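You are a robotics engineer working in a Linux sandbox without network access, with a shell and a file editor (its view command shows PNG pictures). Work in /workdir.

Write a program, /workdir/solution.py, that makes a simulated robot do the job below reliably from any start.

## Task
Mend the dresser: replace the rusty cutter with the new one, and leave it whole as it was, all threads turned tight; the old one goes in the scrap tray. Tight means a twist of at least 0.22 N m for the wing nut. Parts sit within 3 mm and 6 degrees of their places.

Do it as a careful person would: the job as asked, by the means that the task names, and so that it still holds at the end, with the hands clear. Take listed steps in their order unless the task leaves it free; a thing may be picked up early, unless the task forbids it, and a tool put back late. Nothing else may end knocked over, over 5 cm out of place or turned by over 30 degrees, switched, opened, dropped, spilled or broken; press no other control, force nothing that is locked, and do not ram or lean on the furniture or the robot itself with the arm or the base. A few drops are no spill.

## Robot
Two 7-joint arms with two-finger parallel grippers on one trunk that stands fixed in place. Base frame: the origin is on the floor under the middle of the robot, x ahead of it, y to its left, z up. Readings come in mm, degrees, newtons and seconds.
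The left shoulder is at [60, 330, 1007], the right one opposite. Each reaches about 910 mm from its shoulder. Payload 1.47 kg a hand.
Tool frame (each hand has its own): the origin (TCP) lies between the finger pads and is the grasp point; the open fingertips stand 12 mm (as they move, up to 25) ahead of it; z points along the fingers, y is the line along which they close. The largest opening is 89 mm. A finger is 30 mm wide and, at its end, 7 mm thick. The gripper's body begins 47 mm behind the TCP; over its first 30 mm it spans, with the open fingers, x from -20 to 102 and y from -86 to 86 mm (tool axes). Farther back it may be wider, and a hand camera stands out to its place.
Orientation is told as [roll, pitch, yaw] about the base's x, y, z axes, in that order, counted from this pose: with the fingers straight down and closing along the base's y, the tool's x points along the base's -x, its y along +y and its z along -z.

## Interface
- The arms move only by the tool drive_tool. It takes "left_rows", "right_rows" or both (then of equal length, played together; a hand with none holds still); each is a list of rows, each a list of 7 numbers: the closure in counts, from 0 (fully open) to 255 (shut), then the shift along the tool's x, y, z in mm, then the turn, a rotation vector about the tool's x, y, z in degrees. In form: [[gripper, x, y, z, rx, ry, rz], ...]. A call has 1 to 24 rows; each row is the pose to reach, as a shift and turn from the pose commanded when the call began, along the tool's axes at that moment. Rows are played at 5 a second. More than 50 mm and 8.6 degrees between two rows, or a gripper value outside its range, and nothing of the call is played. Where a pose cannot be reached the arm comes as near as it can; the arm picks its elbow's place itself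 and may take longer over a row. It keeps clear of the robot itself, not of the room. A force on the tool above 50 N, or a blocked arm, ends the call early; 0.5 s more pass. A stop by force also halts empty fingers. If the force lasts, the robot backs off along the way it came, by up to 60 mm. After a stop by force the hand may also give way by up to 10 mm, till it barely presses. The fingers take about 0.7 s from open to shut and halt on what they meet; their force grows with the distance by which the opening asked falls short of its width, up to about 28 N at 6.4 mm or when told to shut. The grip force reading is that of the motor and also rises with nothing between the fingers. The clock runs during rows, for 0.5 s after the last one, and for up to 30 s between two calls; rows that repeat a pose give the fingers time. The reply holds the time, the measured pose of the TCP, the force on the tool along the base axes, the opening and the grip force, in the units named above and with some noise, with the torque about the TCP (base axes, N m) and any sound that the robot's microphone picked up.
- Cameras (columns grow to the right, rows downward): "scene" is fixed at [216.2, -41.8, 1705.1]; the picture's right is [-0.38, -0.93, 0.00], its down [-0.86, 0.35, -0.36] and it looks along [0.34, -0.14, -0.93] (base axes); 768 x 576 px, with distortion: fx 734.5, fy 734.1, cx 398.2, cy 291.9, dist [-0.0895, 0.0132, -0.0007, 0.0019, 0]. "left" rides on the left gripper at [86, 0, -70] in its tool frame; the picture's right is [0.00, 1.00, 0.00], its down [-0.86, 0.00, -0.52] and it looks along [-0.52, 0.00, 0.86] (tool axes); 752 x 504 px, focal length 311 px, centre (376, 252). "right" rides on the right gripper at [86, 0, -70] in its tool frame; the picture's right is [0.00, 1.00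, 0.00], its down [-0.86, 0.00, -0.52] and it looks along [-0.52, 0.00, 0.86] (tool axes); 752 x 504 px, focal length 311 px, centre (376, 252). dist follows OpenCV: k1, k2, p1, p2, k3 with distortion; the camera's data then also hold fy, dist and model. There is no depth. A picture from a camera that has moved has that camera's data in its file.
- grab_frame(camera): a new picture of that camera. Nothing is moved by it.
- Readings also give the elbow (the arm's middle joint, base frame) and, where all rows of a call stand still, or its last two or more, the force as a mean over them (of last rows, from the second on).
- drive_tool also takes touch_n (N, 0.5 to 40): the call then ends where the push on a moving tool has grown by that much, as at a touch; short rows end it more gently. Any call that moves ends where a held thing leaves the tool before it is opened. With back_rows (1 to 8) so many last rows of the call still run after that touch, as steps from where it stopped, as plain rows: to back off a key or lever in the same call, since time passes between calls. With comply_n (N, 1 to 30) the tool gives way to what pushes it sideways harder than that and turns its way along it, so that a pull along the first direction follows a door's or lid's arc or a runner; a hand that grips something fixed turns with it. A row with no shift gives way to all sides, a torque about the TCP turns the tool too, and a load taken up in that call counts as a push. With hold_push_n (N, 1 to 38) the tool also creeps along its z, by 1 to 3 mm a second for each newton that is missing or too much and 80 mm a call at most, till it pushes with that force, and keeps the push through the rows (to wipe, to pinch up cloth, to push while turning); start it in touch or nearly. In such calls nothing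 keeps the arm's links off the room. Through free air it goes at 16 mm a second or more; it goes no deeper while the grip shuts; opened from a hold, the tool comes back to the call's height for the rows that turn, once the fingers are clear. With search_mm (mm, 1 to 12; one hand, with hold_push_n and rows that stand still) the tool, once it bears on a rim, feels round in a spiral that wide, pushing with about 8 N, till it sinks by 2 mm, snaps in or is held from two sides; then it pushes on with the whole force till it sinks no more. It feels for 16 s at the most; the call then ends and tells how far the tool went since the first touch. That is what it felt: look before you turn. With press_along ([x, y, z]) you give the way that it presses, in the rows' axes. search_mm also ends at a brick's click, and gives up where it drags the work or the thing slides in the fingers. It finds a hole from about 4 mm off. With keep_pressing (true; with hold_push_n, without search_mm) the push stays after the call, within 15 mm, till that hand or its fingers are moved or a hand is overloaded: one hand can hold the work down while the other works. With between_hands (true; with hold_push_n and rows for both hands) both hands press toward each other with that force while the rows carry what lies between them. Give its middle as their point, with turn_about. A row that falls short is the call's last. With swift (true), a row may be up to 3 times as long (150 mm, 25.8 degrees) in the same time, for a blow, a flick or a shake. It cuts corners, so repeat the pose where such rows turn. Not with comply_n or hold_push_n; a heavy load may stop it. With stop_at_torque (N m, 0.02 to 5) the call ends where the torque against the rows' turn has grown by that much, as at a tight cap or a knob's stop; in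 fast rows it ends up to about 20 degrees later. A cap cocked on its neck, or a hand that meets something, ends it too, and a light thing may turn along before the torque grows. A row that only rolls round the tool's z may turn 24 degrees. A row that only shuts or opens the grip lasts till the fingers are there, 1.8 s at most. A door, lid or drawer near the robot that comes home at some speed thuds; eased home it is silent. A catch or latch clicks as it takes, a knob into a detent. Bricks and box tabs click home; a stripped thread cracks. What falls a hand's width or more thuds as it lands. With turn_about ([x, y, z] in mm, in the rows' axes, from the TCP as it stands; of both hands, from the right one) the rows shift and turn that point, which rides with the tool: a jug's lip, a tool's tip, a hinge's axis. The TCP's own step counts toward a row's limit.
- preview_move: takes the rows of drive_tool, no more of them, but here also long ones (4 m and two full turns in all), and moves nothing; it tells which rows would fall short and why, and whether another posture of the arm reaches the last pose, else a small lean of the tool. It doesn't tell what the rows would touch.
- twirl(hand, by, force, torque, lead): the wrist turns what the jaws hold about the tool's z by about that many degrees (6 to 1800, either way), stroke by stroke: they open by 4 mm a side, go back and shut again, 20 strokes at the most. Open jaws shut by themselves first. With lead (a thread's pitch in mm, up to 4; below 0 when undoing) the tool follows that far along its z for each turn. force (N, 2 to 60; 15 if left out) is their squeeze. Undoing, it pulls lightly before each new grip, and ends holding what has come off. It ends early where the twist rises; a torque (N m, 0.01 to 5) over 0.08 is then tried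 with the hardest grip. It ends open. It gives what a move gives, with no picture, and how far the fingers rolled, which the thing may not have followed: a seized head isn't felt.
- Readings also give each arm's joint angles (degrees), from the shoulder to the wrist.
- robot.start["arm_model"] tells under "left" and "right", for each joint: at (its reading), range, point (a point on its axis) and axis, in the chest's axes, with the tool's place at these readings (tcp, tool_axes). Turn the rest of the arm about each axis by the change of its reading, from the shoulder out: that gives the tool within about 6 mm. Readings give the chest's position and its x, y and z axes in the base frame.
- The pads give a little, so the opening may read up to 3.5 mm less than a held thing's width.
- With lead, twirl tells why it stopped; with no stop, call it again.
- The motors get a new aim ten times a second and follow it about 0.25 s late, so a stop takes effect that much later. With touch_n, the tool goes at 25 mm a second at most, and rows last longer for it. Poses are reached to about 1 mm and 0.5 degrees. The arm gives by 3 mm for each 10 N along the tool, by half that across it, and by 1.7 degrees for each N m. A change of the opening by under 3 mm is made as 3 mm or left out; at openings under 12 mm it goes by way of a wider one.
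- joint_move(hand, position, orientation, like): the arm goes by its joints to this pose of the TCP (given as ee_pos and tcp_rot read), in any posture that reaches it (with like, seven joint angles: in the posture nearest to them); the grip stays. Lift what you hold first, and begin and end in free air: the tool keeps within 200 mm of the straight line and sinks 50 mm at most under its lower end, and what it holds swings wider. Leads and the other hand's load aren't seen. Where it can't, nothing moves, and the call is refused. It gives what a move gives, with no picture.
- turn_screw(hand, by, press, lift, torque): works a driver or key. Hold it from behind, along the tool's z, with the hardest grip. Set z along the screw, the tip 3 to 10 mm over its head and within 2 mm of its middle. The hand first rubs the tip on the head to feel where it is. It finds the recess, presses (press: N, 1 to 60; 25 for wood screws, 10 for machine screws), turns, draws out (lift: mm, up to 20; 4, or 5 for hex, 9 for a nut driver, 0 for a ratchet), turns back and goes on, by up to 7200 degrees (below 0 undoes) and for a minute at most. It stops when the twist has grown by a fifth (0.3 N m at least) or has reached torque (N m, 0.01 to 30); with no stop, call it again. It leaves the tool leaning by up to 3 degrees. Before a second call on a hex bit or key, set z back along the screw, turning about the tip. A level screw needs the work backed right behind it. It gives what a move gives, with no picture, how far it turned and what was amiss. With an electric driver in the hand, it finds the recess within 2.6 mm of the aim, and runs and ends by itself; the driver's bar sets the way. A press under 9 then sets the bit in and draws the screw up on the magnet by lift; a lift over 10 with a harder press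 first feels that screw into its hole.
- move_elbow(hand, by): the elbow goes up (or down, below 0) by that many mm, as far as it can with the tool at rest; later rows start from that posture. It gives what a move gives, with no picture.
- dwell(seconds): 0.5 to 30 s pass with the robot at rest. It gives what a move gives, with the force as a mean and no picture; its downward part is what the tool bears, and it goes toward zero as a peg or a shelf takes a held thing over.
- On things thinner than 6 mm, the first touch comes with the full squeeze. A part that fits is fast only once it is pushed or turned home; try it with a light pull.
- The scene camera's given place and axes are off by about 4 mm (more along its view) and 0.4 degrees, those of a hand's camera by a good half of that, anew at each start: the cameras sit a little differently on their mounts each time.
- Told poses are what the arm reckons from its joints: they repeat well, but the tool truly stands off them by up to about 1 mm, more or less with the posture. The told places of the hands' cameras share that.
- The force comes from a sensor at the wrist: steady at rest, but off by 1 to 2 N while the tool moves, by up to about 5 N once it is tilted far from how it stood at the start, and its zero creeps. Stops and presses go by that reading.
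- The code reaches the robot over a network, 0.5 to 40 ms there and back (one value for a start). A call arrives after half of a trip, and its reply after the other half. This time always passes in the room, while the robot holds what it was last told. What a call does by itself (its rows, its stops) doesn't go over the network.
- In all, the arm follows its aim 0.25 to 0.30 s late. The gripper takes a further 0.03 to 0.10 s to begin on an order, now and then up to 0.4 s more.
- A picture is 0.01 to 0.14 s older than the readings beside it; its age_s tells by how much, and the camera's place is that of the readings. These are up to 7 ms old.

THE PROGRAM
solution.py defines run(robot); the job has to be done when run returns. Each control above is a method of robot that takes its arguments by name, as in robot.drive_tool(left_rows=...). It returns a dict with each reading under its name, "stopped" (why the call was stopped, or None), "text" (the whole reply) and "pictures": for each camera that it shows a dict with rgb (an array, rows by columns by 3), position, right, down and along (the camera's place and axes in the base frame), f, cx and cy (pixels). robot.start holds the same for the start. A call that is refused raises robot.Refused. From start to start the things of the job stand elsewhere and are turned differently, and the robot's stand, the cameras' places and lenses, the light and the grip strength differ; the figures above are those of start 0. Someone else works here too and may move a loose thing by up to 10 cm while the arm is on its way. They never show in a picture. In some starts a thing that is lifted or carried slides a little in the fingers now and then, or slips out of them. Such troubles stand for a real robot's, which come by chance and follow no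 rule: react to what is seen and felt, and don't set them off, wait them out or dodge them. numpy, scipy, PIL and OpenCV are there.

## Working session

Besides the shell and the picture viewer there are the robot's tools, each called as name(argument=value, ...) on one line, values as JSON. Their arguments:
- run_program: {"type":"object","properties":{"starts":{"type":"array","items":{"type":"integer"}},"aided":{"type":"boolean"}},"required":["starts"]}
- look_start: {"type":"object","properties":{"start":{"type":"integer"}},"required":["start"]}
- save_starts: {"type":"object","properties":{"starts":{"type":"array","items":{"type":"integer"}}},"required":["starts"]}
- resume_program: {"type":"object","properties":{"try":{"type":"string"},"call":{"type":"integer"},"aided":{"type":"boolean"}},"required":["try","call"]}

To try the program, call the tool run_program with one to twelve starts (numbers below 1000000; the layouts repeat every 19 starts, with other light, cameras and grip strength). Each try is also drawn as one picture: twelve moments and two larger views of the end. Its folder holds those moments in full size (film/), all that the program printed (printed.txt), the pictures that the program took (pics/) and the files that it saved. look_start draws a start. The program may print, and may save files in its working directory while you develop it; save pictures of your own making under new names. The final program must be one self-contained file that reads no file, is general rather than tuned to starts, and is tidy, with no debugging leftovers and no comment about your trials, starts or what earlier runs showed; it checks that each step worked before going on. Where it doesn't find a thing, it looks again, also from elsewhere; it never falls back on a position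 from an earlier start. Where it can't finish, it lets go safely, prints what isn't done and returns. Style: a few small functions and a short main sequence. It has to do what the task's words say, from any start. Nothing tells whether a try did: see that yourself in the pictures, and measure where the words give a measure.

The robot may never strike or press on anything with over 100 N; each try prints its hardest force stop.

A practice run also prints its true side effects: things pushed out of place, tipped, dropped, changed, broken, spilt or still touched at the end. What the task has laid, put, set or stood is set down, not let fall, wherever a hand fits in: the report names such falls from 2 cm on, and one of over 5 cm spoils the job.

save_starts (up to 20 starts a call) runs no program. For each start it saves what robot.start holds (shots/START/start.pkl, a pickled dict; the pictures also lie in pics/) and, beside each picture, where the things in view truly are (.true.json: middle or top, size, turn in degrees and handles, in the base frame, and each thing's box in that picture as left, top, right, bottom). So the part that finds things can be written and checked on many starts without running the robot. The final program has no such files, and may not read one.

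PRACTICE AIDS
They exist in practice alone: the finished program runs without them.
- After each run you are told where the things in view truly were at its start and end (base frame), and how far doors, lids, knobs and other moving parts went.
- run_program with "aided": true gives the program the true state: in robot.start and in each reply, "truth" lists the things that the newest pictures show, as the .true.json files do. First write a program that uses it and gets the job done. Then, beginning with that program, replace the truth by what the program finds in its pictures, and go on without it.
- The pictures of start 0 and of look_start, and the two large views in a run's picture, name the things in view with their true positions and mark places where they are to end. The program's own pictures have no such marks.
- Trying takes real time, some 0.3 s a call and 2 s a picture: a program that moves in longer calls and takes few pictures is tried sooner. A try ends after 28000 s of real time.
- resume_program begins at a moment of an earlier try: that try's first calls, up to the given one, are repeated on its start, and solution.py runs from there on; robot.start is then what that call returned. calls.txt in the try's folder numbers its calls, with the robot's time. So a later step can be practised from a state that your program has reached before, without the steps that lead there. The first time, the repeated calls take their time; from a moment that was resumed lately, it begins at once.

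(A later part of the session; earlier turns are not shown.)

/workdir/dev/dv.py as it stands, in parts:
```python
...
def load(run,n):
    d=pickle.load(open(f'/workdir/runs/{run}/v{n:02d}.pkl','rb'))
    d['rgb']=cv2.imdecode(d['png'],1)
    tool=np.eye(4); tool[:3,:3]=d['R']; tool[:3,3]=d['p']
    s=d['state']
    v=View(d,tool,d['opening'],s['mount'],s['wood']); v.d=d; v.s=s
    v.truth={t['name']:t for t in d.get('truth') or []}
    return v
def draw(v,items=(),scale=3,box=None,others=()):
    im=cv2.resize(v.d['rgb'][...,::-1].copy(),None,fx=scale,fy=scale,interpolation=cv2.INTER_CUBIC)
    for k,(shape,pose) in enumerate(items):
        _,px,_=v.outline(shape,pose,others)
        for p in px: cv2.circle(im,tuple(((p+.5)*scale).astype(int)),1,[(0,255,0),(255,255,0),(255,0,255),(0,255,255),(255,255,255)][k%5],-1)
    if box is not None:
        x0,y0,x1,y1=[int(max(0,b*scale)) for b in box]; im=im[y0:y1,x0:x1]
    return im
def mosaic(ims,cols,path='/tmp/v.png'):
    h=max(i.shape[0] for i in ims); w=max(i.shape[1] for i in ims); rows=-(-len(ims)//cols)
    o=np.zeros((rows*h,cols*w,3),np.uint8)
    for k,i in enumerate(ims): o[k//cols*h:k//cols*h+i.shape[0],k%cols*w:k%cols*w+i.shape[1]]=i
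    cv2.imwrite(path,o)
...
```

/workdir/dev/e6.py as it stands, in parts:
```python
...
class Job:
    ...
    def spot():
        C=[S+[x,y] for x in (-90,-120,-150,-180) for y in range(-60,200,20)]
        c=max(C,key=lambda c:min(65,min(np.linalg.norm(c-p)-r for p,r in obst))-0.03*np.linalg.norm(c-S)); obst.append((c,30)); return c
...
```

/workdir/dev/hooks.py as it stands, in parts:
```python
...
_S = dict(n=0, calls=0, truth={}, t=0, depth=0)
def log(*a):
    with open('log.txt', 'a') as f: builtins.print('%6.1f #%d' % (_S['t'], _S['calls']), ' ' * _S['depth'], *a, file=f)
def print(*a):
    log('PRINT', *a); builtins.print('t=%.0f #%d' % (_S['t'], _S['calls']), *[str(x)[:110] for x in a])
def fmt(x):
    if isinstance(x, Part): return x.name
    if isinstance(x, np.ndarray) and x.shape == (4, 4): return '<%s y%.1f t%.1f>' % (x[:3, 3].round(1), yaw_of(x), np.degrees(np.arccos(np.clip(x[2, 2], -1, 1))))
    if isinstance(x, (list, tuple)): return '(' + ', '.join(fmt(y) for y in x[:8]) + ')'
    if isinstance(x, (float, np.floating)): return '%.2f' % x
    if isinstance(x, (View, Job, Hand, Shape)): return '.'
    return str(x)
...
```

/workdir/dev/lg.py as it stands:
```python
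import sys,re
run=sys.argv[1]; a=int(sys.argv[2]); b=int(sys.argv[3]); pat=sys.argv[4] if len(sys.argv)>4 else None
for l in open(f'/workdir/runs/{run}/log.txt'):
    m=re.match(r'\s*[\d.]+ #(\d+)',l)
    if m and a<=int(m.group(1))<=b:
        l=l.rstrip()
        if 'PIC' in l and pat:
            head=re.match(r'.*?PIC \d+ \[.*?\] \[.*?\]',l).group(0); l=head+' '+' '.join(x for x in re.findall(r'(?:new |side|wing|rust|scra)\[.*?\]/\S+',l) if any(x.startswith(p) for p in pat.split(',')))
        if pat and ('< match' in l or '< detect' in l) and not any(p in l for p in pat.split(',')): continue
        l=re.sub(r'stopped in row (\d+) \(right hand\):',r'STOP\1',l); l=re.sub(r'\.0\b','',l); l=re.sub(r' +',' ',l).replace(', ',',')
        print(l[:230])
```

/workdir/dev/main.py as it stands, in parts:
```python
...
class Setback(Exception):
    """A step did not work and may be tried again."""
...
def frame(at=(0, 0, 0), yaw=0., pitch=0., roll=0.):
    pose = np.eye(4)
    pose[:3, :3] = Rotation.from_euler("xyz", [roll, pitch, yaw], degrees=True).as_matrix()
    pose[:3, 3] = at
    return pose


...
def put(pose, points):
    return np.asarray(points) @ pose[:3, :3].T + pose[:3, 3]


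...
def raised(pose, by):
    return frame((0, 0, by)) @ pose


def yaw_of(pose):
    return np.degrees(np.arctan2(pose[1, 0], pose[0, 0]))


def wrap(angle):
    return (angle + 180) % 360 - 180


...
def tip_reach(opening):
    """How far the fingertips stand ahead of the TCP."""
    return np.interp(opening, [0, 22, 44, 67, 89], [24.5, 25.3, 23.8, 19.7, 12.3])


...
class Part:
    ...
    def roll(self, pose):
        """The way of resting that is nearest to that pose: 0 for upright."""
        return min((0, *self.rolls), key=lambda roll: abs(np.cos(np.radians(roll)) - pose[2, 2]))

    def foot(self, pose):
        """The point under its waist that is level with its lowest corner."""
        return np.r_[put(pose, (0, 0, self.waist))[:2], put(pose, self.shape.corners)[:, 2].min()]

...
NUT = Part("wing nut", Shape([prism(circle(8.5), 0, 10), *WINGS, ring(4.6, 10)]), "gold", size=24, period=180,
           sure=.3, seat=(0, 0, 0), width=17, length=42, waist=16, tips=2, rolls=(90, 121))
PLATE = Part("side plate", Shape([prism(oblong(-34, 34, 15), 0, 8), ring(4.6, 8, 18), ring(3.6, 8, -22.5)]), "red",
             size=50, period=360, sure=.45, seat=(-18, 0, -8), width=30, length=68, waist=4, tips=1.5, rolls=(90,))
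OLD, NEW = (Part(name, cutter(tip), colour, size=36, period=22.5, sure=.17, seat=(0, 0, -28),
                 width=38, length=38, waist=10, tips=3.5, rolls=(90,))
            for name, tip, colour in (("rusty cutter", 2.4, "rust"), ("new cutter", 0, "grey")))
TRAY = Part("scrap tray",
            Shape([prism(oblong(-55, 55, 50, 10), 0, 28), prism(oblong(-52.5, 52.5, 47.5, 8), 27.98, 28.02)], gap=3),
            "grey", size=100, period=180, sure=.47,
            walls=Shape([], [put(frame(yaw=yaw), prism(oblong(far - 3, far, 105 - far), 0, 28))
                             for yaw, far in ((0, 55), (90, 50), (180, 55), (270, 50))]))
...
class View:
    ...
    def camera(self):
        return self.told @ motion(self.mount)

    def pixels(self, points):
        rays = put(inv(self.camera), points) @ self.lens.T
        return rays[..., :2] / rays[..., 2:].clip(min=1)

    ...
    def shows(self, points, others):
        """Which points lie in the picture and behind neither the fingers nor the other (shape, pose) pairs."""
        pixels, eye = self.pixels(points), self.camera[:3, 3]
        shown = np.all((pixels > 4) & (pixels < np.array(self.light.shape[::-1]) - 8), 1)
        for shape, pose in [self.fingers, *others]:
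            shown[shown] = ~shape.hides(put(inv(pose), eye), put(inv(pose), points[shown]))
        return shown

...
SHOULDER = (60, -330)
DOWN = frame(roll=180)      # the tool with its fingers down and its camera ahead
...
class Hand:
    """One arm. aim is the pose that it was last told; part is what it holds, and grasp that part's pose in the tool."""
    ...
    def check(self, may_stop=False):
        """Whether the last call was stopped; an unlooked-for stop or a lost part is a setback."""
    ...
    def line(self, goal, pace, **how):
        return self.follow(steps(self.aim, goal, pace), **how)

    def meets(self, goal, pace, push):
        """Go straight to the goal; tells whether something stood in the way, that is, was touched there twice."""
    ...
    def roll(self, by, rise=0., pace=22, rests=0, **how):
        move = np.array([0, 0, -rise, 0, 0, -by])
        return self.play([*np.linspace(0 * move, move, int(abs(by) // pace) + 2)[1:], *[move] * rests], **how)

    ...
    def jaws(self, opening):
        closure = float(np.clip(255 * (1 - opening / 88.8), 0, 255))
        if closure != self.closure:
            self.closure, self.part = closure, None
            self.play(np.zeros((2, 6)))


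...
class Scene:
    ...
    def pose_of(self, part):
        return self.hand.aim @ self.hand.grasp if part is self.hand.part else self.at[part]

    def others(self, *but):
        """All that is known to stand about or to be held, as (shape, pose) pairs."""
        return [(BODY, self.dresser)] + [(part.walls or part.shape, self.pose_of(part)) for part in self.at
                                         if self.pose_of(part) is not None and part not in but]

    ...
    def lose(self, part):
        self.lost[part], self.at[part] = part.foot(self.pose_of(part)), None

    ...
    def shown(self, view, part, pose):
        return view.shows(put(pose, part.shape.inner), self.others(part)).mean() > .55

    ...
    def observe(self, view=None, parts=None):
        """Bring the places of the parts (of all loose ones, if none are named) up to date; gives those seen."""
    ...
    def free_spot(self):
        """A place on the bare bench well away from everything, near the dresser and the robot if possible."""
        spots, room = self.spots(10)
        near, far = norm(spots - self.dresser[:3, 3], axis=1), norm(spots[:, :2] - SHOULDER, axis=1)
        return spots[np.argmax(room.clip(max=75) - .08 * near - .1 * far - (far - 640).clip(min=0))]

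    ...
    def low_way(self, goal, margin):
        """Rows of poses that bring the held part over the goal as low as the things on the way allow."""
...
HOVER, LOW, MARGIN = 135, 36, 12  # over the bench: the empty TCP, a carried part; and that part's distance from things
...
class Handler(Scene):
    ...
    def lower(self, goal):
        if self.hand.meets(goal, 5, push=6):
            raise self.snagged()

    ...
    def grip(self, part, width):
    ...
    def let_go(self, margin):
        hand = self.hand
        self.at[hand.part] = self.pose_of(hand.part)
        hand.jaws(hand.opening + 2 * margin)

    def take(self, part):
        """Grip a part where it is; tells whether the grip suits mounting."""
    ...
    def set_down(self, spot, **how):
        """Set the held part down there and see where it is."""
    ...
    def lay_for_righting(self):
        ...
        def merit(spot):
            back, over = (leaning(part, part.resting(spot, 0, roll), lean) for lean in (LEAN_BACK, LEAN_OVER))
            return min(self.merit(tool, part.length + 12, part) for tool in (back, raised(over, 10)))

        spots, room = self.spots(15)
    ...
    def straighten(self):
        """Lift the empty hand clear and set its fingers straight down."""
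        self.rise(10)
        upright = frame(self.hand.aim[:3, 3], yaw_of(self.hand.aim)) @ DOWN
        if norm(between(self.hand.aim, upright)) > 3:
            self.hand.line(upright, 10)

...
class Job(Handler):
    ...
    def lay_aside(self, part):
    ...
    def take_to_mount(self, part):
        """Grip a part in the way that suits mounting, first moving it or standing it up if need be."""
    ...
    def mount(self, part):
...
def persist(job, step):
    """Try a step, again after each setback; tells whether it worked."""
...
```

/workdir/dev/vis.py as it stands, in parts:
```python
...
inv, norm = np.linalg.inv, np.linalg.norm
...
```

View /tmp/v.png

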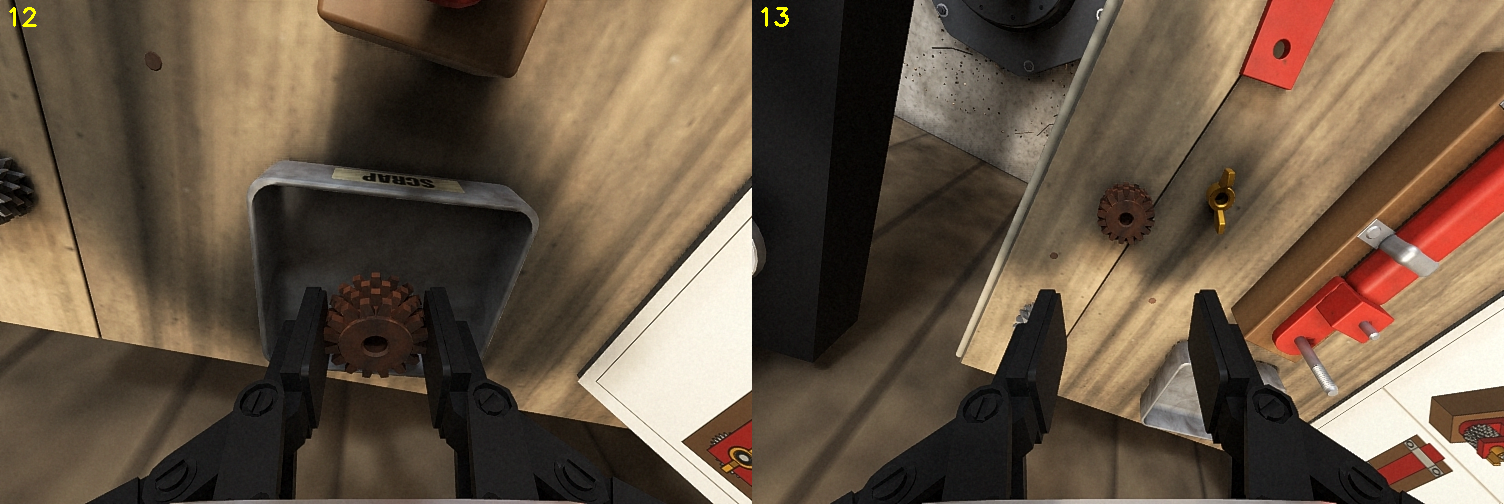

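```bash
cd /workdir/dev; python3 - <<'E'
s=open('main.py').read()
s=s.replace("return view.shows(put(pose, part.shape.inner), self.others(part)).mean() > .55","return view.shows(put(pose, part.shape.inner), self.others(part)).mean() > (.3 if part is TRAY else .55)")
open('main.py','w').write(s)
E
cat > x2.py <<'E'

def topple(job, part, rng):
    hand = job.hand
    job.take(part); yaw = yaw_of(hand.aim) - yaw_of(job.pose_of(part)) - yaw_of(job.dresser)
    def merit(spot):
        return min(job.merit(frame(spot + [0, 0, 35], 90, p) @ DOWN, part.length + 12, part) for p in (-62, 15))
    spots, room = job.spots(15)
    pose = job.set_down(max(spots[np.argsort(-room)[:120]], key=merit), yaws=[yaw if part is not NEW else 180])
    tips = frame(part.foot(pose) + [0, 0, 6 if part is NUT else 5], 90 + (wrap(2 * yaw_of(pose)) / 2 if part is not NEW else 0))
    tool = lambda p, up: raised(tips, up) @ frame(pitch=p) @ DOWN @ frame((0, 0, -tip_reach(part.length)))
    hand.jaws(part.length + 14); hand.line(tool(14, 60), 15); job.lower(tool(14, 0)); job.grip(part, part.length)
    hand.line(tool(14, 40), 8); hand.line(tool(-66, 40), 8); hand.meets(tool(-66, 12), 3, 3)
    job.let_go(7); job.lose(part); job.straighten()

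def tr(part):
    t = [t for t in _S['truth'] if t['name'] == part.name]
    return t and (t[0]['centre'], t[0]['yaw'], t[0]['tilt'])

def run(robot):
    job = Job(robot); rng = np.random.default_rng(1)
    persist(job, job.survey); persist(job, lambda: job.lay_aside(NUT)); persist(job, lambda: job.lay_aside(PLATE))
    for part in ORDER:
        try:
            topple(job, part, rng); job.observe(); print('toppled', part.name, tr(part), fmt(job.at[part]))
        except Setback as e:
            print('topple failed', e); persist(job, job.recover)
        ok = persist(job, lambda: job.take_to_mount(part))
        if not ok: break
        persist(job, lambda: job.hand.part and job.set_down(job.free_spot())); print('after', tr(part), fmt(job.at[part]))
ORDER = [NUT, NEW, PLATE, NUT]
E
cat main.py hooks.py > /tmp/b.py; python3 - <<'E'
m=open('/workdir/dev/main.py').read(); h=open('/workdir/dev/hooks.py').read(); x=open('/workdir/dev/x2.py').read()
open('/workdir/solution.py','w').write(m+x+h)
E
```

```text
(no output)
```

run_program(starts=[1], aided=true)

```text
start 1: the program ran to its end; ended at 895 s after 369 calls; force stops 0; side effects: none; picture: runs/022_start1/film.png
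truly, at the start (base frame, mm): new cutter middle [521.0, -283.0, 770.0], turned 95.0 degrees; side plate middle [610.0, -130.0, 828.0], turned -90.0 degrees; wing nut middle [610.0, -148.0, 842.0], turned -90.0 degrees; rusty cutter middle [610.0, -148.0, 814.0], turned -90.0 degrees; scrap tray top [501.0, -132.0, 764.0], turned -109.0 degrees; scrap tray middle [501.0, -132.0, 774.0], turned -109.0 degrees; microfibre cloth middle [621.0, 279.0, 763.0], its own corners [[447.0, 440.0, 763.0], [462.0, 116.0, 764.0], [785.0, 125.0, 763.0], [770.0, 448.0, 765.0]], 100% lying open
truly, at the end (base frame, mm): new cutter middle [451.0, -238.0, 770.0], turned 116.0 degrees; side plate middle [631.0, -249.0, 764.0], turned -45.0 degrees; wing nut middle [490.0, 10.0, 770.0], turned -165.0 degrees; rusty cutter middle [610.0, -148.0, 814.0], turned -90.0 degrees; scrap tray top [501.0, -133.0, 764.0], turned -109.0 degrees; scrap tray middle [501.0, -133.0, 774.0], turned -109.0 degrees; microfibre cloth middle [621.0, 279.0, 763.0], its own corners [[447.0, 440.0, 763.0], [462.0, 116.0, 764.0], [785.0, 125.0, 763.0], [770.0, 448.0, 765.0]], 100% lying open; leaflet middle [876.0, -130.0, 893.0], turned -94.0 degrees
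t=275 #131 toppled wing nut ([476.0, -30.0, 767.0], 0.0, 121) <[476.4 -19.7 773.1] y0.4 t121.0>
t=416 #188 after ([490.0, 11.0, 770.0], 15.0, 0) <[490.   11.9 760.4] y-163.8 t0.0>
t=480 #217 toppled new cutter ([459.0, 18.0, 770.0], 150.0, 180) <[481.2 136.3 779.4] y4.2 t90.0>
t=504 #223 Setback: the new cutter is no longer between the fingers
t=553 #239 after ([451.0, -238.0, 770.0], 116.0, 180) <[ 452.3 -238.1  760.4] y-30.6 t0.0>
t=625 #267 toppled side plate ([454.0, 69.0, 764.0], -4.0, 0) <[455.2  70.4 760.4] y-3.9 t0.0>
t=680 #283 after ([631.0, -249.0, 764.0], -45.0, 0) <[ 631.6 -248.4  760.4] y-44.8 t0.0>
t=740 #311 toppled wing nut ([464.0, 37.0, 767.0], -177.0, 121) <[464.7  47.4 773.1] y2.8 t121.0>
t=895 #369 after ([490.0, 10.0, 770.0], -165.0, 0) <[490.5  11.2 760.4] y-165.1 t0.0>
```

```bash
cd /workdir/dev; python3 lg.py 022_start1 131 188 wing | grep -v "< match\|> carry\|choose_grip" | sed 's/STOP.*/STOP/' | cut -c1-150
```

```text
 274.6 #131 PIC 12 [477.3,-36,895.4] [-0.1,-0.1,-90.4] wing[476,-30,767]/0/121
 274.6 #131 < detect . . wing nut = (0.71,<[476.4 -19.7 773.1] y0.4 t121>)
 274.6 #131 PRINT toppled wing nut ([476,-30,767],0,121) <[476.4 -19.7 773.1] y0.4 t121>
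 274.6 #131 > take . wing nut
 278.8 #132 . joint [477,-33.6,896.2] [-0.1,0.1,-89.7] F [0.4,0.2,0] M 0.01 o 56.7 el -130
 278.8 #133 PIC 13 [477,-33.6,896.2] [-0.1,0.1,-89.7] wing[476,-30,767]/0/121
 282.2 #134 . drive [476.9,-33.7,895.9] [-0.1,0.1,-89.7] F [0.2,0.3,0.1] M 0.01 o 56.7 el -130
 287.2 #135 . drive {'touch_n': 6} [476.5,-33.6,785.5] [-0.2,0,-89.7] F [0.3,0,0.1] M 0.02 o 56.7 el -98
 287.2 #136 PIC 14 [476.5,-33.6,785.5] [-0.2,0,-89.7] wing[476,-30,767]/0/121
 291.1 #137 . drive [476.2,-33.4,785.6] [-0.2,0.1,-89.7] F [0.2,-0.1,0.2] M 0.01 o 42.1 el -98
 291.1 #137 < take = False
 291.1 #137 > stand_up . wing nut
 291.1 #137 > set_down . [ 701.4 -132.5 760.4]
 294.4 #138 . drive [476.3,-33.9,821.6] [-0.2,0,-89.7] F [0.3,0,-0.3] M 0 o 42.1 el -109
 302.8 #139 . drive {'touch_n': 6} [589,-82.2,872.1] [-0.1,0,-89.7] F [0.2,0.2,0] M 0.01 o 42.1 el -120
 309.2 #140 . drive {'touch_n': 6} [701.5,-131.8,824.1] [-0.1,0,-89.6] F [0.4,0,0.1] M 0.01 o 42.1 el -157
 309.2 #140 > touch_down . <[ 701.1 -132.2 785.8] y90.1 t180>
 314.2 #141 . drive {'touch_n': 3} [701.7,-131.9,786.2] [-0.1,0,-89.7] F [0.3,0,0.5] M 0.01 o 42.1 el -152 STOP
 315.4 #142 . drive {'touch_n': 3} [701.4,-131.9,786.2] [-0.1,0,-89.7] F [0.4,0,0.7] M 0.01 o 42.1 el -152 STOP
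 316.6 #143 . drive [701.4,-131.9,786.2] [-0.1,0,-89.7] F [0.3,0.1,0.3] M 0.01 o 54 el -152
 318.3 #144 . drive [701,-132.5,895.5] [-0.1,0,-89.7] F [0.3,-0.1,-0.1] M 0.01 o 54 el -170
 318.3 #145 PIC 15 [701,-132.5,895.5] [-0.1,0,-89.7] wing[701,-128,767]/0/121
 318.3 #145 < set_down = <[ 701.7 -118.9 773.1] y0.5 t121>
 320.3 #146 . drive [701.1,-132.5,895.3] [-0.1,0,-89.9] F [0.3,0.1,0.2] M 0.01 o 56.7 el -170
 323 #147 . drive [702.2,-143.5,847.5] [0.3,57.8,-89.3] F [0.3,0.3,0.1] M 0.04 o 56.7 el -254
 326.2 #148 . drive {'touch_n': 6} [702.1,-143.3,787.2] [0.2,57.8,-89.3] F [0.1,0.4,0] M 0.03 o 56.7 el -247
 326.2 #149 PIC 16 [702.1,-143.3,787.2] [0.2,57.8,-89.3] wing[701,-128,767]/0/121
 328.1 #150 . drive [702.3,-143.5,787.5] [-0.1,58.3,-89.5] F [-0.1,0.1,2.5] M 0.04 o 42.1 el -249
 330.2 #151 . drive [701.2,-144,823.4] [0,58.2,-89.5] F [0.4,0.4,-0.4] M 0.05 o 42.1 el -246
 334 #152 . drive [701,-113.2,826.9] [-0.1,-27.3,-89.4] F [0.2,0.1,0.2] M -0.01 o 42.1 el -190
 334 #152 > touch_down . <[ 701.6 -110.9 790.8] y90.5 t150>
 338.5 #153 . drive {'touch_n': 3} [700.9,-110.4,792.4] [-0.1,-27.4,-89.4] F [-0.2,0.2,0.7] M 0 o 42.1 el -178 STOP
 339.6 #154 . drive {'touch_n': 3} [700.9,-110.4,792.4] [-0.2,-27.4,-89.4] F [0.3,0.1,1] M 0.01 o 42.1 el -179 STOP
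 340.8 #155 . drive [700.9,-110.4,792.4] [-0.2,-27.4,-89.4] F [0,0,0.4] M 0.01 o 54 el -179
 343.4 #156 . drive [698.7,-115.5,867.1] [0.3,-27.3,-89.4] F [0.3,0,0.4] M -0.01 o 54 el -198
 345 #157 . drive [698.3,-115.6,866.3] [0.3,2.8,-89.5] F [0.4,0.1,0.1] M 0.01 o 54 el -170
 345 #158 PIC 17 [698.3,-115.6,866.3] [0.3,2.8,-89.5] wing[700,-119,770]/1/0
 345 #158 < detect . . wing nut = (0.62,<[ 701.5 -118.8 760.4] y180 t0>)
 345 #158 > take . wing nut
 348.2 #159 . joint [701.8,-118.8,895.5] [0.2,0.1,-90.1] F [0.3,0.1,0.2] M 0.01 o 54 el -183
 348.2 #160 PIC 18 [701.8,-118.8,895.5] [0.2,0.1,-90.1] wing[700,-119,770]/1/0
 352.4 #161 . joint [701.8,-118.8,895.6] [0.2,0.1,-89.6] F [0.2,0.1,0.2] M 0 o 54 el -183
 353.6 #162 . drive [701.4,-118.8,895.5] [0,0,-89.3] F [0.3,0.1,0.2] M 0.01 o 58.1 el -184
 358.6 #163 . drive {'touch_n': 6} [701.4,-117.8,785.6] [0,0,-89.4] F [0.6,0,0.1] M 0.01 o 58.1 el -167
 358.6 #164 PIC 19 [701.4,-117.8,785.6] [0,0,-89.4] wing[700,-119,770]/1/0
 363 #165 . drive [701.5,-117.7,786] [0,0.1,-89.3] F [0.6,0.1,0] M 0.01 o 41.6 el -166
 363 #165 < take = False
 363 #165 < free_spot . = [490.7 11.5 760.4]
 363 #165 > set_down . [490.7 11.5 760.4]
 365.3 #166 . drive [701.5,-118.6,821.7] [0,0,-89.3] F [0.4,0,-0.1] M 0.01 o 41.6 el -169
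 373.5 #167 . drive {'touch_n': 6} [605.5,-59.9,857.8] [0.1,0.2,-82.8] F [0.2,-0.1,-0.1] M 0.01 o 41.6 el -145
 380.2 #168 . drive {'touch_n': 6} [495.2,8.3,822.1] [0.1,-0.1,-75.1] F [0.5,-0.1,0] M 0 o 41.6 el -138
 381 #169 . drive {'touch_n': 6} [490.6,12,822.2] [0.1,-0.1,-74.7] F [0.5,-0.1,-0.1] M 0.01 o 41.6 el -138
 381 #169 > touch_down . <[490.5 12.1 785.8] y105.3 t180>
 385.7 #170 . drive {'touch_n': 3} [490.7,12.2,785.4] [0.1,-0.1,-74.7] F [0.5,0,0.7] M 0.01 o 41.6 el -125 STOP
 386.8 #171 . drive {'touch_n': 3} [490.7,12.2,785.4] [0.1,0,-74.7] F [0.4,0,0.5] M 0 o 41.6 el -125 STOP
 387.9 #172 . drive [490.6,12.2,785.4] [0.1,0,-74.7] F [0.4,0,0.3] M 0.01 o 53.7 el -125
 389.7 #173 . drive [489.9,12.2,895.9] [0.1,0,-74.6] F [0.4,0.1,0.4] M 0.01 o 53.7 el -160
 389.7 #174 PIC 20 [489.9,12.2,895.9] [0.1,0,-74.6] wing[490,11,770]/15/0
 389.7 #174 < set_down = <[491. 12.1 760.4] y-167.2 t0>
 389.7 #174 > take . wing nut
 393.1 #175 . joint [491,12.4,895.7] [-0.1,-0.2,-167.3] F [0.4,0,0.2] M 0.01 o 53.7 el -116
 393.1 #176 PIC 21 [491,12.4,895.7] [-0.1,-0.2,-167.3] wing[490,11,770]/15/0
 394.9 #177 . joint [490.9,12.3,895.6] [-0.1,-0.2,-164.4] F [0.5,-0.1,0] M 0.01 o 53.7 el -118
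 396.1 #178 . drive [490.9,12.3,895.6] [-0.1,-0.2,-164.4] F [0.5,-0.1,0] M 0.01 o 33.5 el -118
 401.1 #179 . drive {'touch_n': 6} [491.3,12.3,787] [-0.1,-0.2,-164.4] F [0.4,-0.2,0.2] M 0.01 o 33.5 el -88
 401.1 #180 PIC 22 [491.3,12.3,787] [-0.1,-0.2,-164.4] wing[490,11,770]/15/0
 403 #181 . drive [491.2,12.4,787.3] [-0.1,-0.2,-164.4] F [0.4,-0.1,0.2] M 0.02 o 16.7 el -88
 403 #181 < take = True
 403 #181 < free_spot . = [490.7 11.5 760.4]
 403 #181 > set_down . [490.7 11.5 760.4]
 405.3 #182 . drive [490.9,12.6,823.5] [-0.2,-0.2,-164.4] F [0.4,-0.1,-0.2] M 0.01 o 16.7 el -97
 407.6 #183 . drive {'touch_n': 6} [490.8,11.1,823.5] [-0.1,-0.2,-164.9] F [0.3,-0.3,-0.4] M 0.01 o 16.7 el -97
 407.6 #183 > touch_down . <[490.6 11.5 787.5] y15.3 t180>
 412.4 #184 . drive {'touch_n': 3} [490.6,11.8,787.2] [-0.1,-0.2,-164.9] F [0.4,0.3,0.5] M 0.01 o 16.7 el -88 STOP
 413.4 #185 . drive {'touch_n': 3} [490.5,11.8,787.2] [-0.1,-0.2,-164.9] F [0.2,0.2,0.4] M 0.01 o 16.7 el -88 STOP
 414.6 #186 . drive [490.5,11.8,787.2] [-0.1,-0.2,-164.9] F [0.4,0.1,0] M 0.02 o 28.9 el -88
 416.4 #187 . drive [490.1,11.5,895.4] [-0.2,-0.2,-164.9] F [0.1,-0.1,0.1] M 0.01 o 28.9 el -115
 416.4 #188 PIC 23 [490.1,11.5,895.4] [-0.2,-0.2,-164.9] wing[490,11,770]/15/0
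 416.4 #188 < set_down = <[490. 11.9 760.4] y-163.8 t0>
 416.4 #188 PRINT after ([490,11,770],15,0) <[490. 11.9 760.4] y-163.8 t0>
 416.4 #188 > take . new cutter
```

View /workdir/runs/022_start1/film.png

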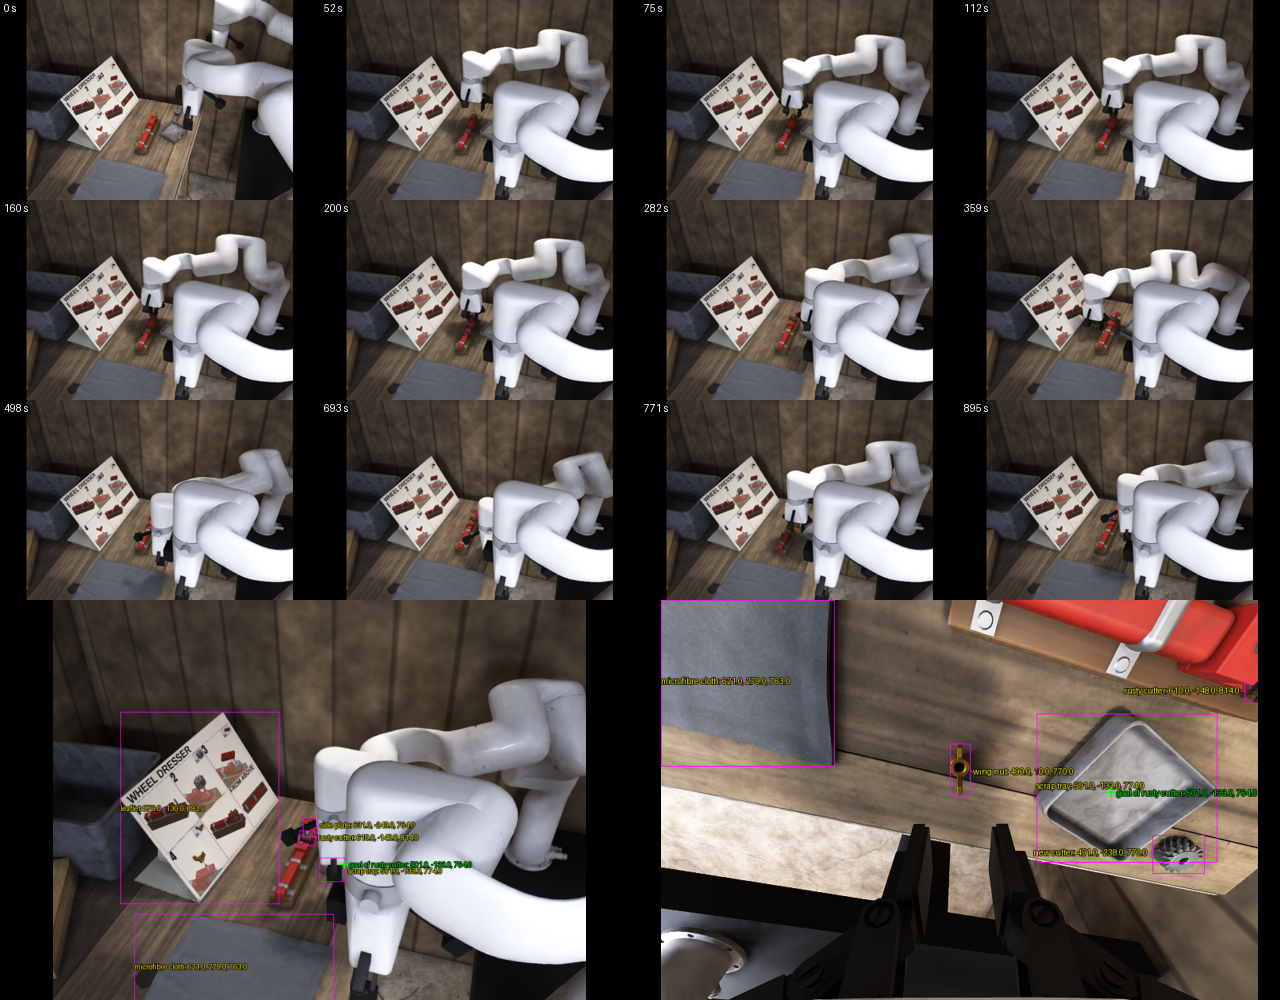

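```bash
cd /workdir/dev; python3 - <<'E'
s=open('main.py').read()
s=s.replace("width=38, length=38, waist=10, tips=3.5, rolls=(90,))","width=38, length=38, waist=10, tips=3.5)")
s=s.replace("""            return min(self.merit(tool, part.length + 12, part) for tool in (back, raised(over, 10)))
""","""            fits = min(self.merit(tool, part.length + 12, part) for tool in (back, raised(over, 10)))
            return fits + 10 * (fits > 0) - .04 * norm(spot[:2] - SHOULDER)
""")
open('main.py','w').write(s)
E
cat > inject.py <<'E'

# ===== practice only: forced drops along carries
import random
_carry, _play = Job.carry, Hand.play
_I = dict(left=None, rng=None, n=0)
def tr(name):
    t = [t for t in _S['truth'] if t['name'] == name]
    return t and (t[0]['centre'], t[0]['tilt'])
def _carry2(self, tool):
    if _I['rng'] is None: _I['rng'] = random.Random(int(abs(self.hand.mount[0]) * 1e6) + SEED)
    total = len(self.low_way(tool, MARGIN))
    _I['left'] = _I['rng'].randrange(1, total) if total > 8 and _I['n'] < MOST and _I['rng'].random() < P_DROP.get(self.hand.part.name[:3], 0) else None
    try: _carry(self, tool)
    finally: _I['left'] = None
def _play2(self, moves, **how):
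    if _I['left'] is None or 'touch_n' not in how: return _play(self, moves, **how)
    if _I['left'] > len(moves):
        _I['left'] -= len(moves); return _play(self, moves, **how)
    k = _I['left']; _I['left'] = None; _I['n'] += 1
    _play(self, moves[:k], **how)
    _I['at'] = (self.aim @ self.grasp)[:3, 3].round(); _I['part'] = self.part
    self.robot.drive_tool(right_rows=[[255 * (1 - (self.opening + 8) / 88.8), 0, 0, 0, 0, 0, 0]] * 2)
    self.reply = self.robot.drive_tool(right_rows=[[255, 0, 0, 0, 0, 0, 0]] * 2)
    self.check()
    raise Setback('forced drop did not fall')
Job.carry, Hand.play = _carry2, _play2
_loc = Job.locate
def _loc2(self, part):
    try: return _loc(self, part)
    finally:
        if _I.get('part') is part:
            _I['part'] = None; d = self.dresser[:3, 3]; t = tr(part.name); p = self.at[part]
            builtins.print('#%d' % _S['calls'], 'DROP', part.name[:4], (_I['at'] - d).astype(int), '->', t and ((np.array(t[0]) - d).astype(int), t[1]), 'LOST' if p is None else 'ok' if t and norm(put(p, part.shape.corners).mean(0)[:2] - t[0][:2]) < 8 and abs(part.roll(p) - t[1] % 180) < 12 else 'WRONG ' + fmt(p))
Job.locate = _loc2
_pr = print
def print(*a):
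    log('PRINT', *a)
    if 'slipped' not in str(a[-1]): builtins.print('#%d' % _S['calls'], *[str(x)[:70] for x in a])
SEED, MOST, P_DROP = 0, 6, dict(win=.5, sid=.45, rus=.5, new=.5)
E
cat main.py hooks.py inject.py > ../solution.py
```

```text
(no output)
```

run_program(starts=[23,1,3,4,5,6,8,10], aided=true)

```text
start 23: the program ran to its end; ended at 569 s after 263 calls; force stops 0; side effects: none; picture: runs/023_start23/film.png
truly, at the start (base frame, mm): new cutter middle [345.0, -265.0, 770.0], turned 177.0 degrees; side plate middle [510.0, -130.0, 828.0], turned -90.0 degrees; wing nut middle [510.0, -148.0, 842.0], turned -90.0 degrees; rusty cutter middle [510.0, -148.0, 814.0], turned -90.0 degrees; scrap tray top [525.0, -265.0, 764.0], turned -172.0 degrees; leaflet middle [762.0, -104.0, 893.0], turned -89.0 degrees; scrap tray middle [525.0, -265.0, 774.0], turned -172.0 degrees; microfibre cloth middle [521.0, 279.0, 763.0], its own corners [[347.0, 440.0, 763.0], [362.0, 116.0, 764.0], [685.0, 125.0, 763.0], [670.0, 448.0, 765.0]], 100% lying open
truly, at the end (base frame, mm): new cutter middle [510.0, -148.0, 814.0], turned -67.0 degrees; side plate middle [510.0, -130.0, 828.0], turned -90.0 degrees; wing nut middle [510.0, -148.0, 842.0], turned 39.0 degrees; rusty cutter middle [524.0, -267.0, 774.0], turned 168.0 degrees; scrap tray top [525.0, -267.0, 764.0], turned -172.0 degrees; scrap tray middle [525.0, -267.0, 774.0], turned -172.0 degrees; leaflet middle [762.0, -104.0, 893.0], turned -89.0 degrees; microfibre cloth middle [521.0, 279.0, 763.0], its own corners [[347.0, 440.0, 763.0], [362.0, 116.0, 764.0], [685.0, 125.0, 763.0], [670.0, 448.0, 765.0]], 100% lying open
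#119 DROP rust [  5 -53   1] -> (array([  2, -49, -62]), 180) ok
#142 Setback: the new cutter is no longer between the fingers
#263 The dresser is mended.

start 1: the program ran to its end; ended at 420 s after 174 calls; force stops 0; side effects: none; picture: runs/023_start1/film.png
truly, at the start (base frame, mm): new cutter middle [521.0, -283.0, 770.0], turned 95.0 degrees; side plate middle [610.0, -130.0, 828.0], turned -90.0 degrees; wing nut middle [610.0, -148.0, 842.0], turned -90.0 degrees; rusty cutter middle [610.0, -148.0, 814.0], turned -90.0 degrees; scrap tray top [501.0, -132.0, 764.0], turned -109.0 degrees; scrap tray middle [501.0, -132.0, 774.0], turned -109.0 degrees; microfibre cloth middle [621.0, 279.0, 763.0], its own corners [[447.0, 440.0, 763.0], [462.0, 116.0, 764.0], [785.0, 125.0, 763.0], [770.0, 448.0, 765.0]], 100% lying open
truly, at the end (base frame, mm): new cutter middle [610.0, -148.0, 814.0], turned 67.0 degrees; side plate middle [568.0, -36.0, 775.0], turned -98.0 degrees; wing nut middle [563.0, -88.0, 770.0], turned 145.0 degrees; rusty cutter middle [501.0, -132.0, 774.0], turned -30.0 degrees; scrap tray top [501.0, -133.0, 764.0], turned -110.0 degrees; scrap tray middle [501.0, -133.0, 774.0], turned -110.0 degrees; leaflet middle [876.0, -130.0, 893.0], turned -94.0 degrees; microfibre cloth middle [621.0, 279.0, 763.0], its own corners [[447.0, 440.0, 763.0], [462.0, 116.0, 764.0], [785.0, 125.0, 763.0], [770.0, 448.0, 765.0]], 100% lying open
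#95 DROP wing [-57  75 -19] -> (array([-53,  82, -62]), 0) ok
#108 DROP side [-60  88 -24] -> (array([-43, 111, -57]), 90) ok
#146 Setback: something is under the hand
#150 Setback: something is under the hand
#155 Setback: something is under the hand
#160 Setback: something is under the hand
#164 Setback: something is under the hand
#168 Setback: something is under the hand
#173 Setback: something is under the hand
#174 Not done: put the side plate back; screw the wing nut on tight; see that the rus

start 3: the program ran to its end; ended at 949 s after 270 calls; force stops 0; side effects: none; picture: runs/023_start3/film.png
truly, at the start (base frame, mm): new cutter middle [493.0, -265.0, 770.0], turned 41.0 degrees; side plate middle [610.0, -180.0, 828.0], turned -90.0 degrees; wing nut middle [610.0, -198.0, 842.0], turned -90.0 degrees; rusty cutter middle [610.0, -198.0, 814.0], turned -90.0 degrees; scrap tray top [649.0, -292.0, 764.0], turned 89.0 degrees
truly, at the end (base frame, mm): new cutter middle [564.0, -216.0, 779.0], turned -90.0 degrees; side plate middle [529.0, -114.0, 764.0], turned -153.0 degrees; wing nut middle [498.0, -80.0, 770.0], turned -53.0 degrees; rusty cutter middle [639.0, -263.0, 774.0], turned 94.0 degrees; scrap tray top [649.0, -292.0, 764.0], turned 89.0 degrees; scrap tray middle [649.0, -292.0, 774.0], turned 89.0 degrees; leaflet middle [822.0, -177.0, 893.0], turned -92.0 degrees
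#107 DROP side [-44  86   4] -> (array([-81,  82, -67]), 180) ok
#121 DROP rust [ 28 -68 -31] -> (array([ 28, -66, -57]), 0) ok
#137 DROP new  [-75 -43 -35] -> (array([-74, -44, -61]), 0) ok
#174 DROP new  [-33 -19 -15] -> (array([-46, -19, -52]), 90) LOST
#174 Setback: the new cutter is not in sight
#198 Setback: the new cutter is not in sight
#222 Setback: the new cutter is not in sight
#246 Setback: the new cutter is not in sight
#270 Setback: the new cutter is not in sight
#270 Not done: fit the new cutter; put the side plate back; screw the wing nut on tig

start 4: the program ran to its end; ended at 973 s after 263 calls; force stops 0; side effects: none; picture: runs/023_start4/film.png
truly, at the start (base frame, mm): new cutter middle [345.0, -265.0, 770.0], turned 177.0 degrees; side plate middle [510.0, -130.0, 828.0], turned -90.0 degrees; wing nut middle [510.0, -148.0, 842.0], turned -90.0 degrees; rusty cutter middle [510.0, -148.0, 814.0], turned -90.0 degrees; scrap tray top [525.0, -265.0, 764.0], turned -172.0 degrees; scrap tray middle [525.0, -265.0, 774.0], turned -172.0 degrees; microfibre cloth middle [521.0, 279.0, 763.0], its own corners [[347.0, 440.0, 763.0], [362.0, 116.0, 764.0], [685.0, 125.0, 763.0], [670.0, 448.0, 765.0]], 100% lying open; leaflet middle [762.0, -104.0, 893.0], turned -89.0 degrees
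truly, at the end (base frame, mm): new cutter middle [345.0, -265.0, 770.0], turned 177.0 degrees; side plate middle [446.0, -95.0, 764.0], turned -83.0 degrees; wing nut middle [408.0, -149.0, 768.0], turned 108.0 degrees; rusty cutter middle [515.0, -193.0, 779.0], turned 5.0 degrees; scrap tray top [525.0, -265.0, 764.0], turned -172.0 degrees; scrap tray middle [525.0, -265.0, 774.0], turned -172.0 degrees; leaflet middle [762.0, -104.0, 893.0], turned -89.0 degrees; microfibre cloth middle [521.0, 279.0, 763.0], its own corners [[347.0, 440.0, 763.0], [362.0, 116.0, 764.0], [685.0, 125.0, 763.0], [670.0, 448.0, 765.0]], 100% lying open
#95 DROP wing [-30  16  24] -> (array([-101,    0,  -64]), 90) ok
#108 DROP side [-62  53 -19] -> (array([-63,  53, -68]), 0) ok
#143 DROP rust [  5 -44 -16] -> (array([  5, -44, -53]), 90) LOST
#143 Setback: the rusty cutter is not in sight
#167 Setback: the rusty cutter is not in sight
#191 Setback: the rusty cutter is not in sight
#215 Setback: the rusty cutter is not in sight
#239 Setback: the rusty cutter is not in sight
#263 Setback: the rusty cutter is not in sight
#263 Not done: put the rusty cutter in the scrap tray; fit the new cutter; put the si

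start 5: the program ran to its end; ended at 443 s after 217 calls; force stops 0; side effects: none; picture: runs/023_start5/film.png
truly, at the start (base frame, mm): new cutter middle [490.0, -354.0, 770.0], turned 25.0 degrees; side plate middle [560.0, -180.0, 828.0], turned -90.0 degrees; wing nut middle [560.0, -198.0, 842.0], turned -90.0 degrees; rusty cutter middle [560.0, -198.0, 814.0], turned -90.0 degrees; scrap tray top [444.0, -192.0, 764.0], turned -80.0 degrees; scrap tray middle [444.0, -192.0, 774.0], turned -80.0 degrees
truly, at the end (base frame, mm): new cutter middle [560.0, -198.0, 814.0], turned 22.0 degrees; side plate middle [560.0, -180.0, 828.0], turned -90.0 degrees; wing nut middle [521.0, -161.0, 770.0], turned 85.0 degrees; rusty cutter middle [444.0, -193.0, 774.0], turned -165.0 degrees; scrap tray top [444.0, -192.0, 764.0], turned -80.0 degrees; scrap tray middle [444.0, -192.0, 774.0], turned -80.0 degrees; leaflet middle [750.0, -192.0, 893.0], turned -94.0 degrees; microfibre cloth middle [571.0, 229.0, 763.0], its own corners [[397.0, 390.0, 763.0], [412.0, 66.0, 764.0], [735.0, 75.0, 763.0], [720.0, 398.0, 765.0]], 100% lying open
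#95 DROP wing [-37  37  13] -> (array([-37,  37, -61]), 0) ok
#187 Setback: the wing nut does not stay in sight
#192 Setback: the wing nut does not stay in sight
#197 Setback: the wing nut does not stay in sight
#202 Setback: the wing nut does not stay in sight
#207 Setback: the wing nut does not stay in sight
#212 Setback: the wing nut does not stay in sight
#217 Setback: the wing nut does not stay in sight
#217 Not done: screw the wing nut on tight; see that the rusty cutter is still in the

start 6: the program ran to its end; ended at 602 s after 270 calls; force stops 0; side effects: none; picture: runs/023_start6/film.png
truly, at the start (base frame, mm): new cutter middle [448.0, -211.0, 770.0], turned 5.0 degrees; side plate middle [610.0, -180.0, 828.0], turned -90.0 degrees; wing nut middle [610.0, -198.0, 842.0], turned -90.0 degrees; rusty cutter middle [610.0, -198.0, 814.0], turned -90.0 degrees; scrap tray top [600.0, -296.0, 764.0], turned -21.0 degrees; scrap tray middle [600.0, -296.0, 774.0], turned -21.0 degrees; microfibre cloth middle [621.0, 229.0, 763.0], its own corners [[447.0, 390.0, 763.0], [462.0, 66.0, 764.0], [785.0, 75.0, 763.0], [770.0, 398.0, 765.0]], 100% lying open
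truly, at the end (base frame, mm): new cutter middle [610.0, -198.0, 814.0], turned 22.0 degrees; side plate middle [610.0, -180.0, 828.0], turned -90.0 degrees; wing nut middle [610.0, -198.0, 842.0], turned -134.0 degrees; rusty cutter middle [601.0, -296.0, 774.0], turned -125.0 degrees; scrap tray top [600.0, -296.0, 764.0], turned -21.0 degrees; scrap tray middle [600.0, -296.0, 774.0], turned -21.0 degrees; leaflet middle [879.0, -184.0, 893.0], turned -89.0 degrees; microfibre cloth middle [621.0, 229.0, 763.0], its own corners [[447.0, 390.0, 763.0], [462.0, 66.0, 764.0], [785.0, 75.0, 763.0], [770.0, 398.0, 765.0]], 100% lying open
#90 DROP wing [-75  87 -36] -> (array([-75,  86, -62]), 0) ok
#166 DROP wing [-121  110  -36] -> (array([-120,  110,  -62]), 0) ok
#171 Setback: the wing nut is no longer between the fingers
#270 The dresser is mended.

start 8: the program ran to its end; ended at 504 s after 235 calls; force stops 0; side effects: none; picture: runs/023_start8/film.png
truly, at the start (base frame, mm): new cutter middle [617.0, -172.0, 770.0], turned 61.0 degrees; side plate middle [710.0, -130.0, 828.0], turned -90.0 degrees; wing nut middle [710.0, -148.0, 842.0], turned -90.0 degrees; rusty cutter middle [710.0, -148.0, 814.0], turned -90.0 degrees; scrap tray top [720.0, -233.0, 764.0], turned 173.0 degrees; scrap tray middle [720.0, -233.0, 774.0], turned 173.0 degrees
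truly, at the end (base frame, mm): new cutter middle [710.0, -148.0, 814.0], turned 22.0 degrees; side plate middle [710.0, -130.0, 828.0], turned -90.0 degrees; wing nut middle [710.0, -148.0, 842.0], turned 44.0 degrees; rusty cutter middle [719.0, -233.0, 774.0], turned -90.0 degrees; scrap tray top [720.0, -233.0, 764.0], turned 173.0 degrees; scrap tray middle [720.0, -233.0, 774.0], turned 173.0 degrees; leaflet middle [946.0, -142.0, 893.0], turned -86.0 degrees; microfibre cloth middle [721.0, 279.0, 763.0], its own corners [[547.0, 440.0, 763.0], [562.0, 116.0, 764.0], [885.0, 125.0, 763.0], [870.0, 448.0, 765.0]], 100% lying open
#96 DROP wing [-136  126  -35] -> (array([-135,  126,  -60]), 0) ok
#235 The dresser is mended.

start 10: the program ran to its end; ended at 473 s after 212 calls; force stops 0; side effects: none; picture: runs/023_start10/film.png
truly, at the start (base frame, mm): new cutter middle [522.0, -255.0, 770.0], turned -172.0 degrees; side plate middle [610.0, -180.0, 828.0], turned -90.0 degrees; wing nut middle [610.0, -198.0, 842.0], turned -90.0 degrees; rusty cutter middle [610.0, -198.0, 814.0], turned -90.0 degrees; scrap tray top [635.0, -312.0, 764.0], turned -90.0 degrees; scrap tray middle [635.0, -312.0, 774.0], turned -90.0 degrees
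truly, at the end (base frame, mm): new cutter middle [610.0, -198.0, 814.0], turned -90.0 degrees; side plate middle [610.0, -180.0, 828.0], turned -91.0 degrees; wing nut middle [572.0, -160.0, 770.0], turned -80.0 degrees; rusty cutter middle [637.0, -314.0, 774.0], turned -180.0 degrees; scrap tray top [635.0, -312.0, 764.0], turned -90.0 degrees; scrap tray middle [635.0, -312.0, 774.0], turned -90.0 degrees; leaflet middle [856.0, -188.0, 893.0], turned -91.0 degrees; microfibre cloth middle [621.0, 229.0, 763.0], its own corners [[447.0, 390.0, 763.0], [462.0, 66.0, 764.0], [785.0, 75.0, 763.0], [770.0, 398.0, 765.0]], 100% lying open
#89 DROP wing [-51  46   0] -> (array([-51,  46, -61]), 0) ok
#102 DROP side [-72  80 -35] -> (array([-71,  79, -67]), 0) ok
#147 DROP side [-78  70 -35] -> (array([-78,  70, -67]), 0) ok
#182 Setback: the wing nut does not stay in sight
#187 Setback: the wing nut does not stay in sight
#192 Setback: the wing nut does not stay in sight
#197 Setback: the wing nut does not stay in sight
#202 Setback: the wing nut does not stay in sight
#207 Setback: the wing nut does not stay in sight
#212 Setback: the wing nut does not stay in sight
#212 Not done: screw the wing nut on tight; see that the rusty cutter is still in the
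```

```bash
cd /workdir/dev; cat > t1.py <<'E'
from dv import *
import glob
ims=[]
for run,name in (('023_start3','new cutter'),('023_start4','rusty cutter')):
    k=0
    for f in sorted(glob.glob(f'/workdir/runs/{run}/v*.pkl'),key=lambda f:int(f.split('/v')[-1][:-4])):
        n=int(f.split('/v')[-1][:-4]); d=pickle.load(open(f,'rb'))
        t={t['name']:t for t in d.get('truth') or []}.get(name)
        if not t or t['tilt']!=90: continue
        v=load(run,n); c=v.pixels(np.array(t['centre'],float))
        if not (50<c[0]<700 and 50<c[1]<450): continue
        print(run,n,t['centre'],t['yaw'],v.camera[:3,3].round())
        ims.append(cv2.resize(draw(v,scale=1,box=(c[0]-45,c[1]-45,c[0]+45,c[1]+45)),None,fx=3,fy=3,interpolation=cv2.INTER_CUBIC)); k+=1
        if k==5: break
mosaic(ims,5)
E
python3 t1.py
```

```text
023_start3 14 [564.0, -216.0, 779.0] -90.0 [ 557.  -72. 1037.]
023_start3 15 [564.0, -216.0, 779.0] -90.0 [ 554. -319. 1037.]
023_start3 16 [564.0, -216.0, 779.0] -90.0 [ 609. -318. 1037.]
023_start3 17 [564.0, -216.0, 779.0] -90.0 [ 613.  -71. 1037.]
023_start3 18 [564.0, -216.0, 779.0] -90.0 [ 502.  -72. 1038.]
023_start4 8 [515.0, -193.0, 779.0] 5.0 [ 508.  -23. 1040.]
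023_start4 9 [515.0, -193.0, 779.0] 5.0 [ 508. -275. 1039.]
023_start4 10 [515.0, -193.0, 779.0] 5.0 [ 508. -385. 1040.]
023_start4 11 [515.0, -193.0, 779.0] 5.0 [ 508. -133. 1040.]
023_start4 12 [515.0, -193.0, 779.0] 5.0 [ 453.  -23. 1040.]
```

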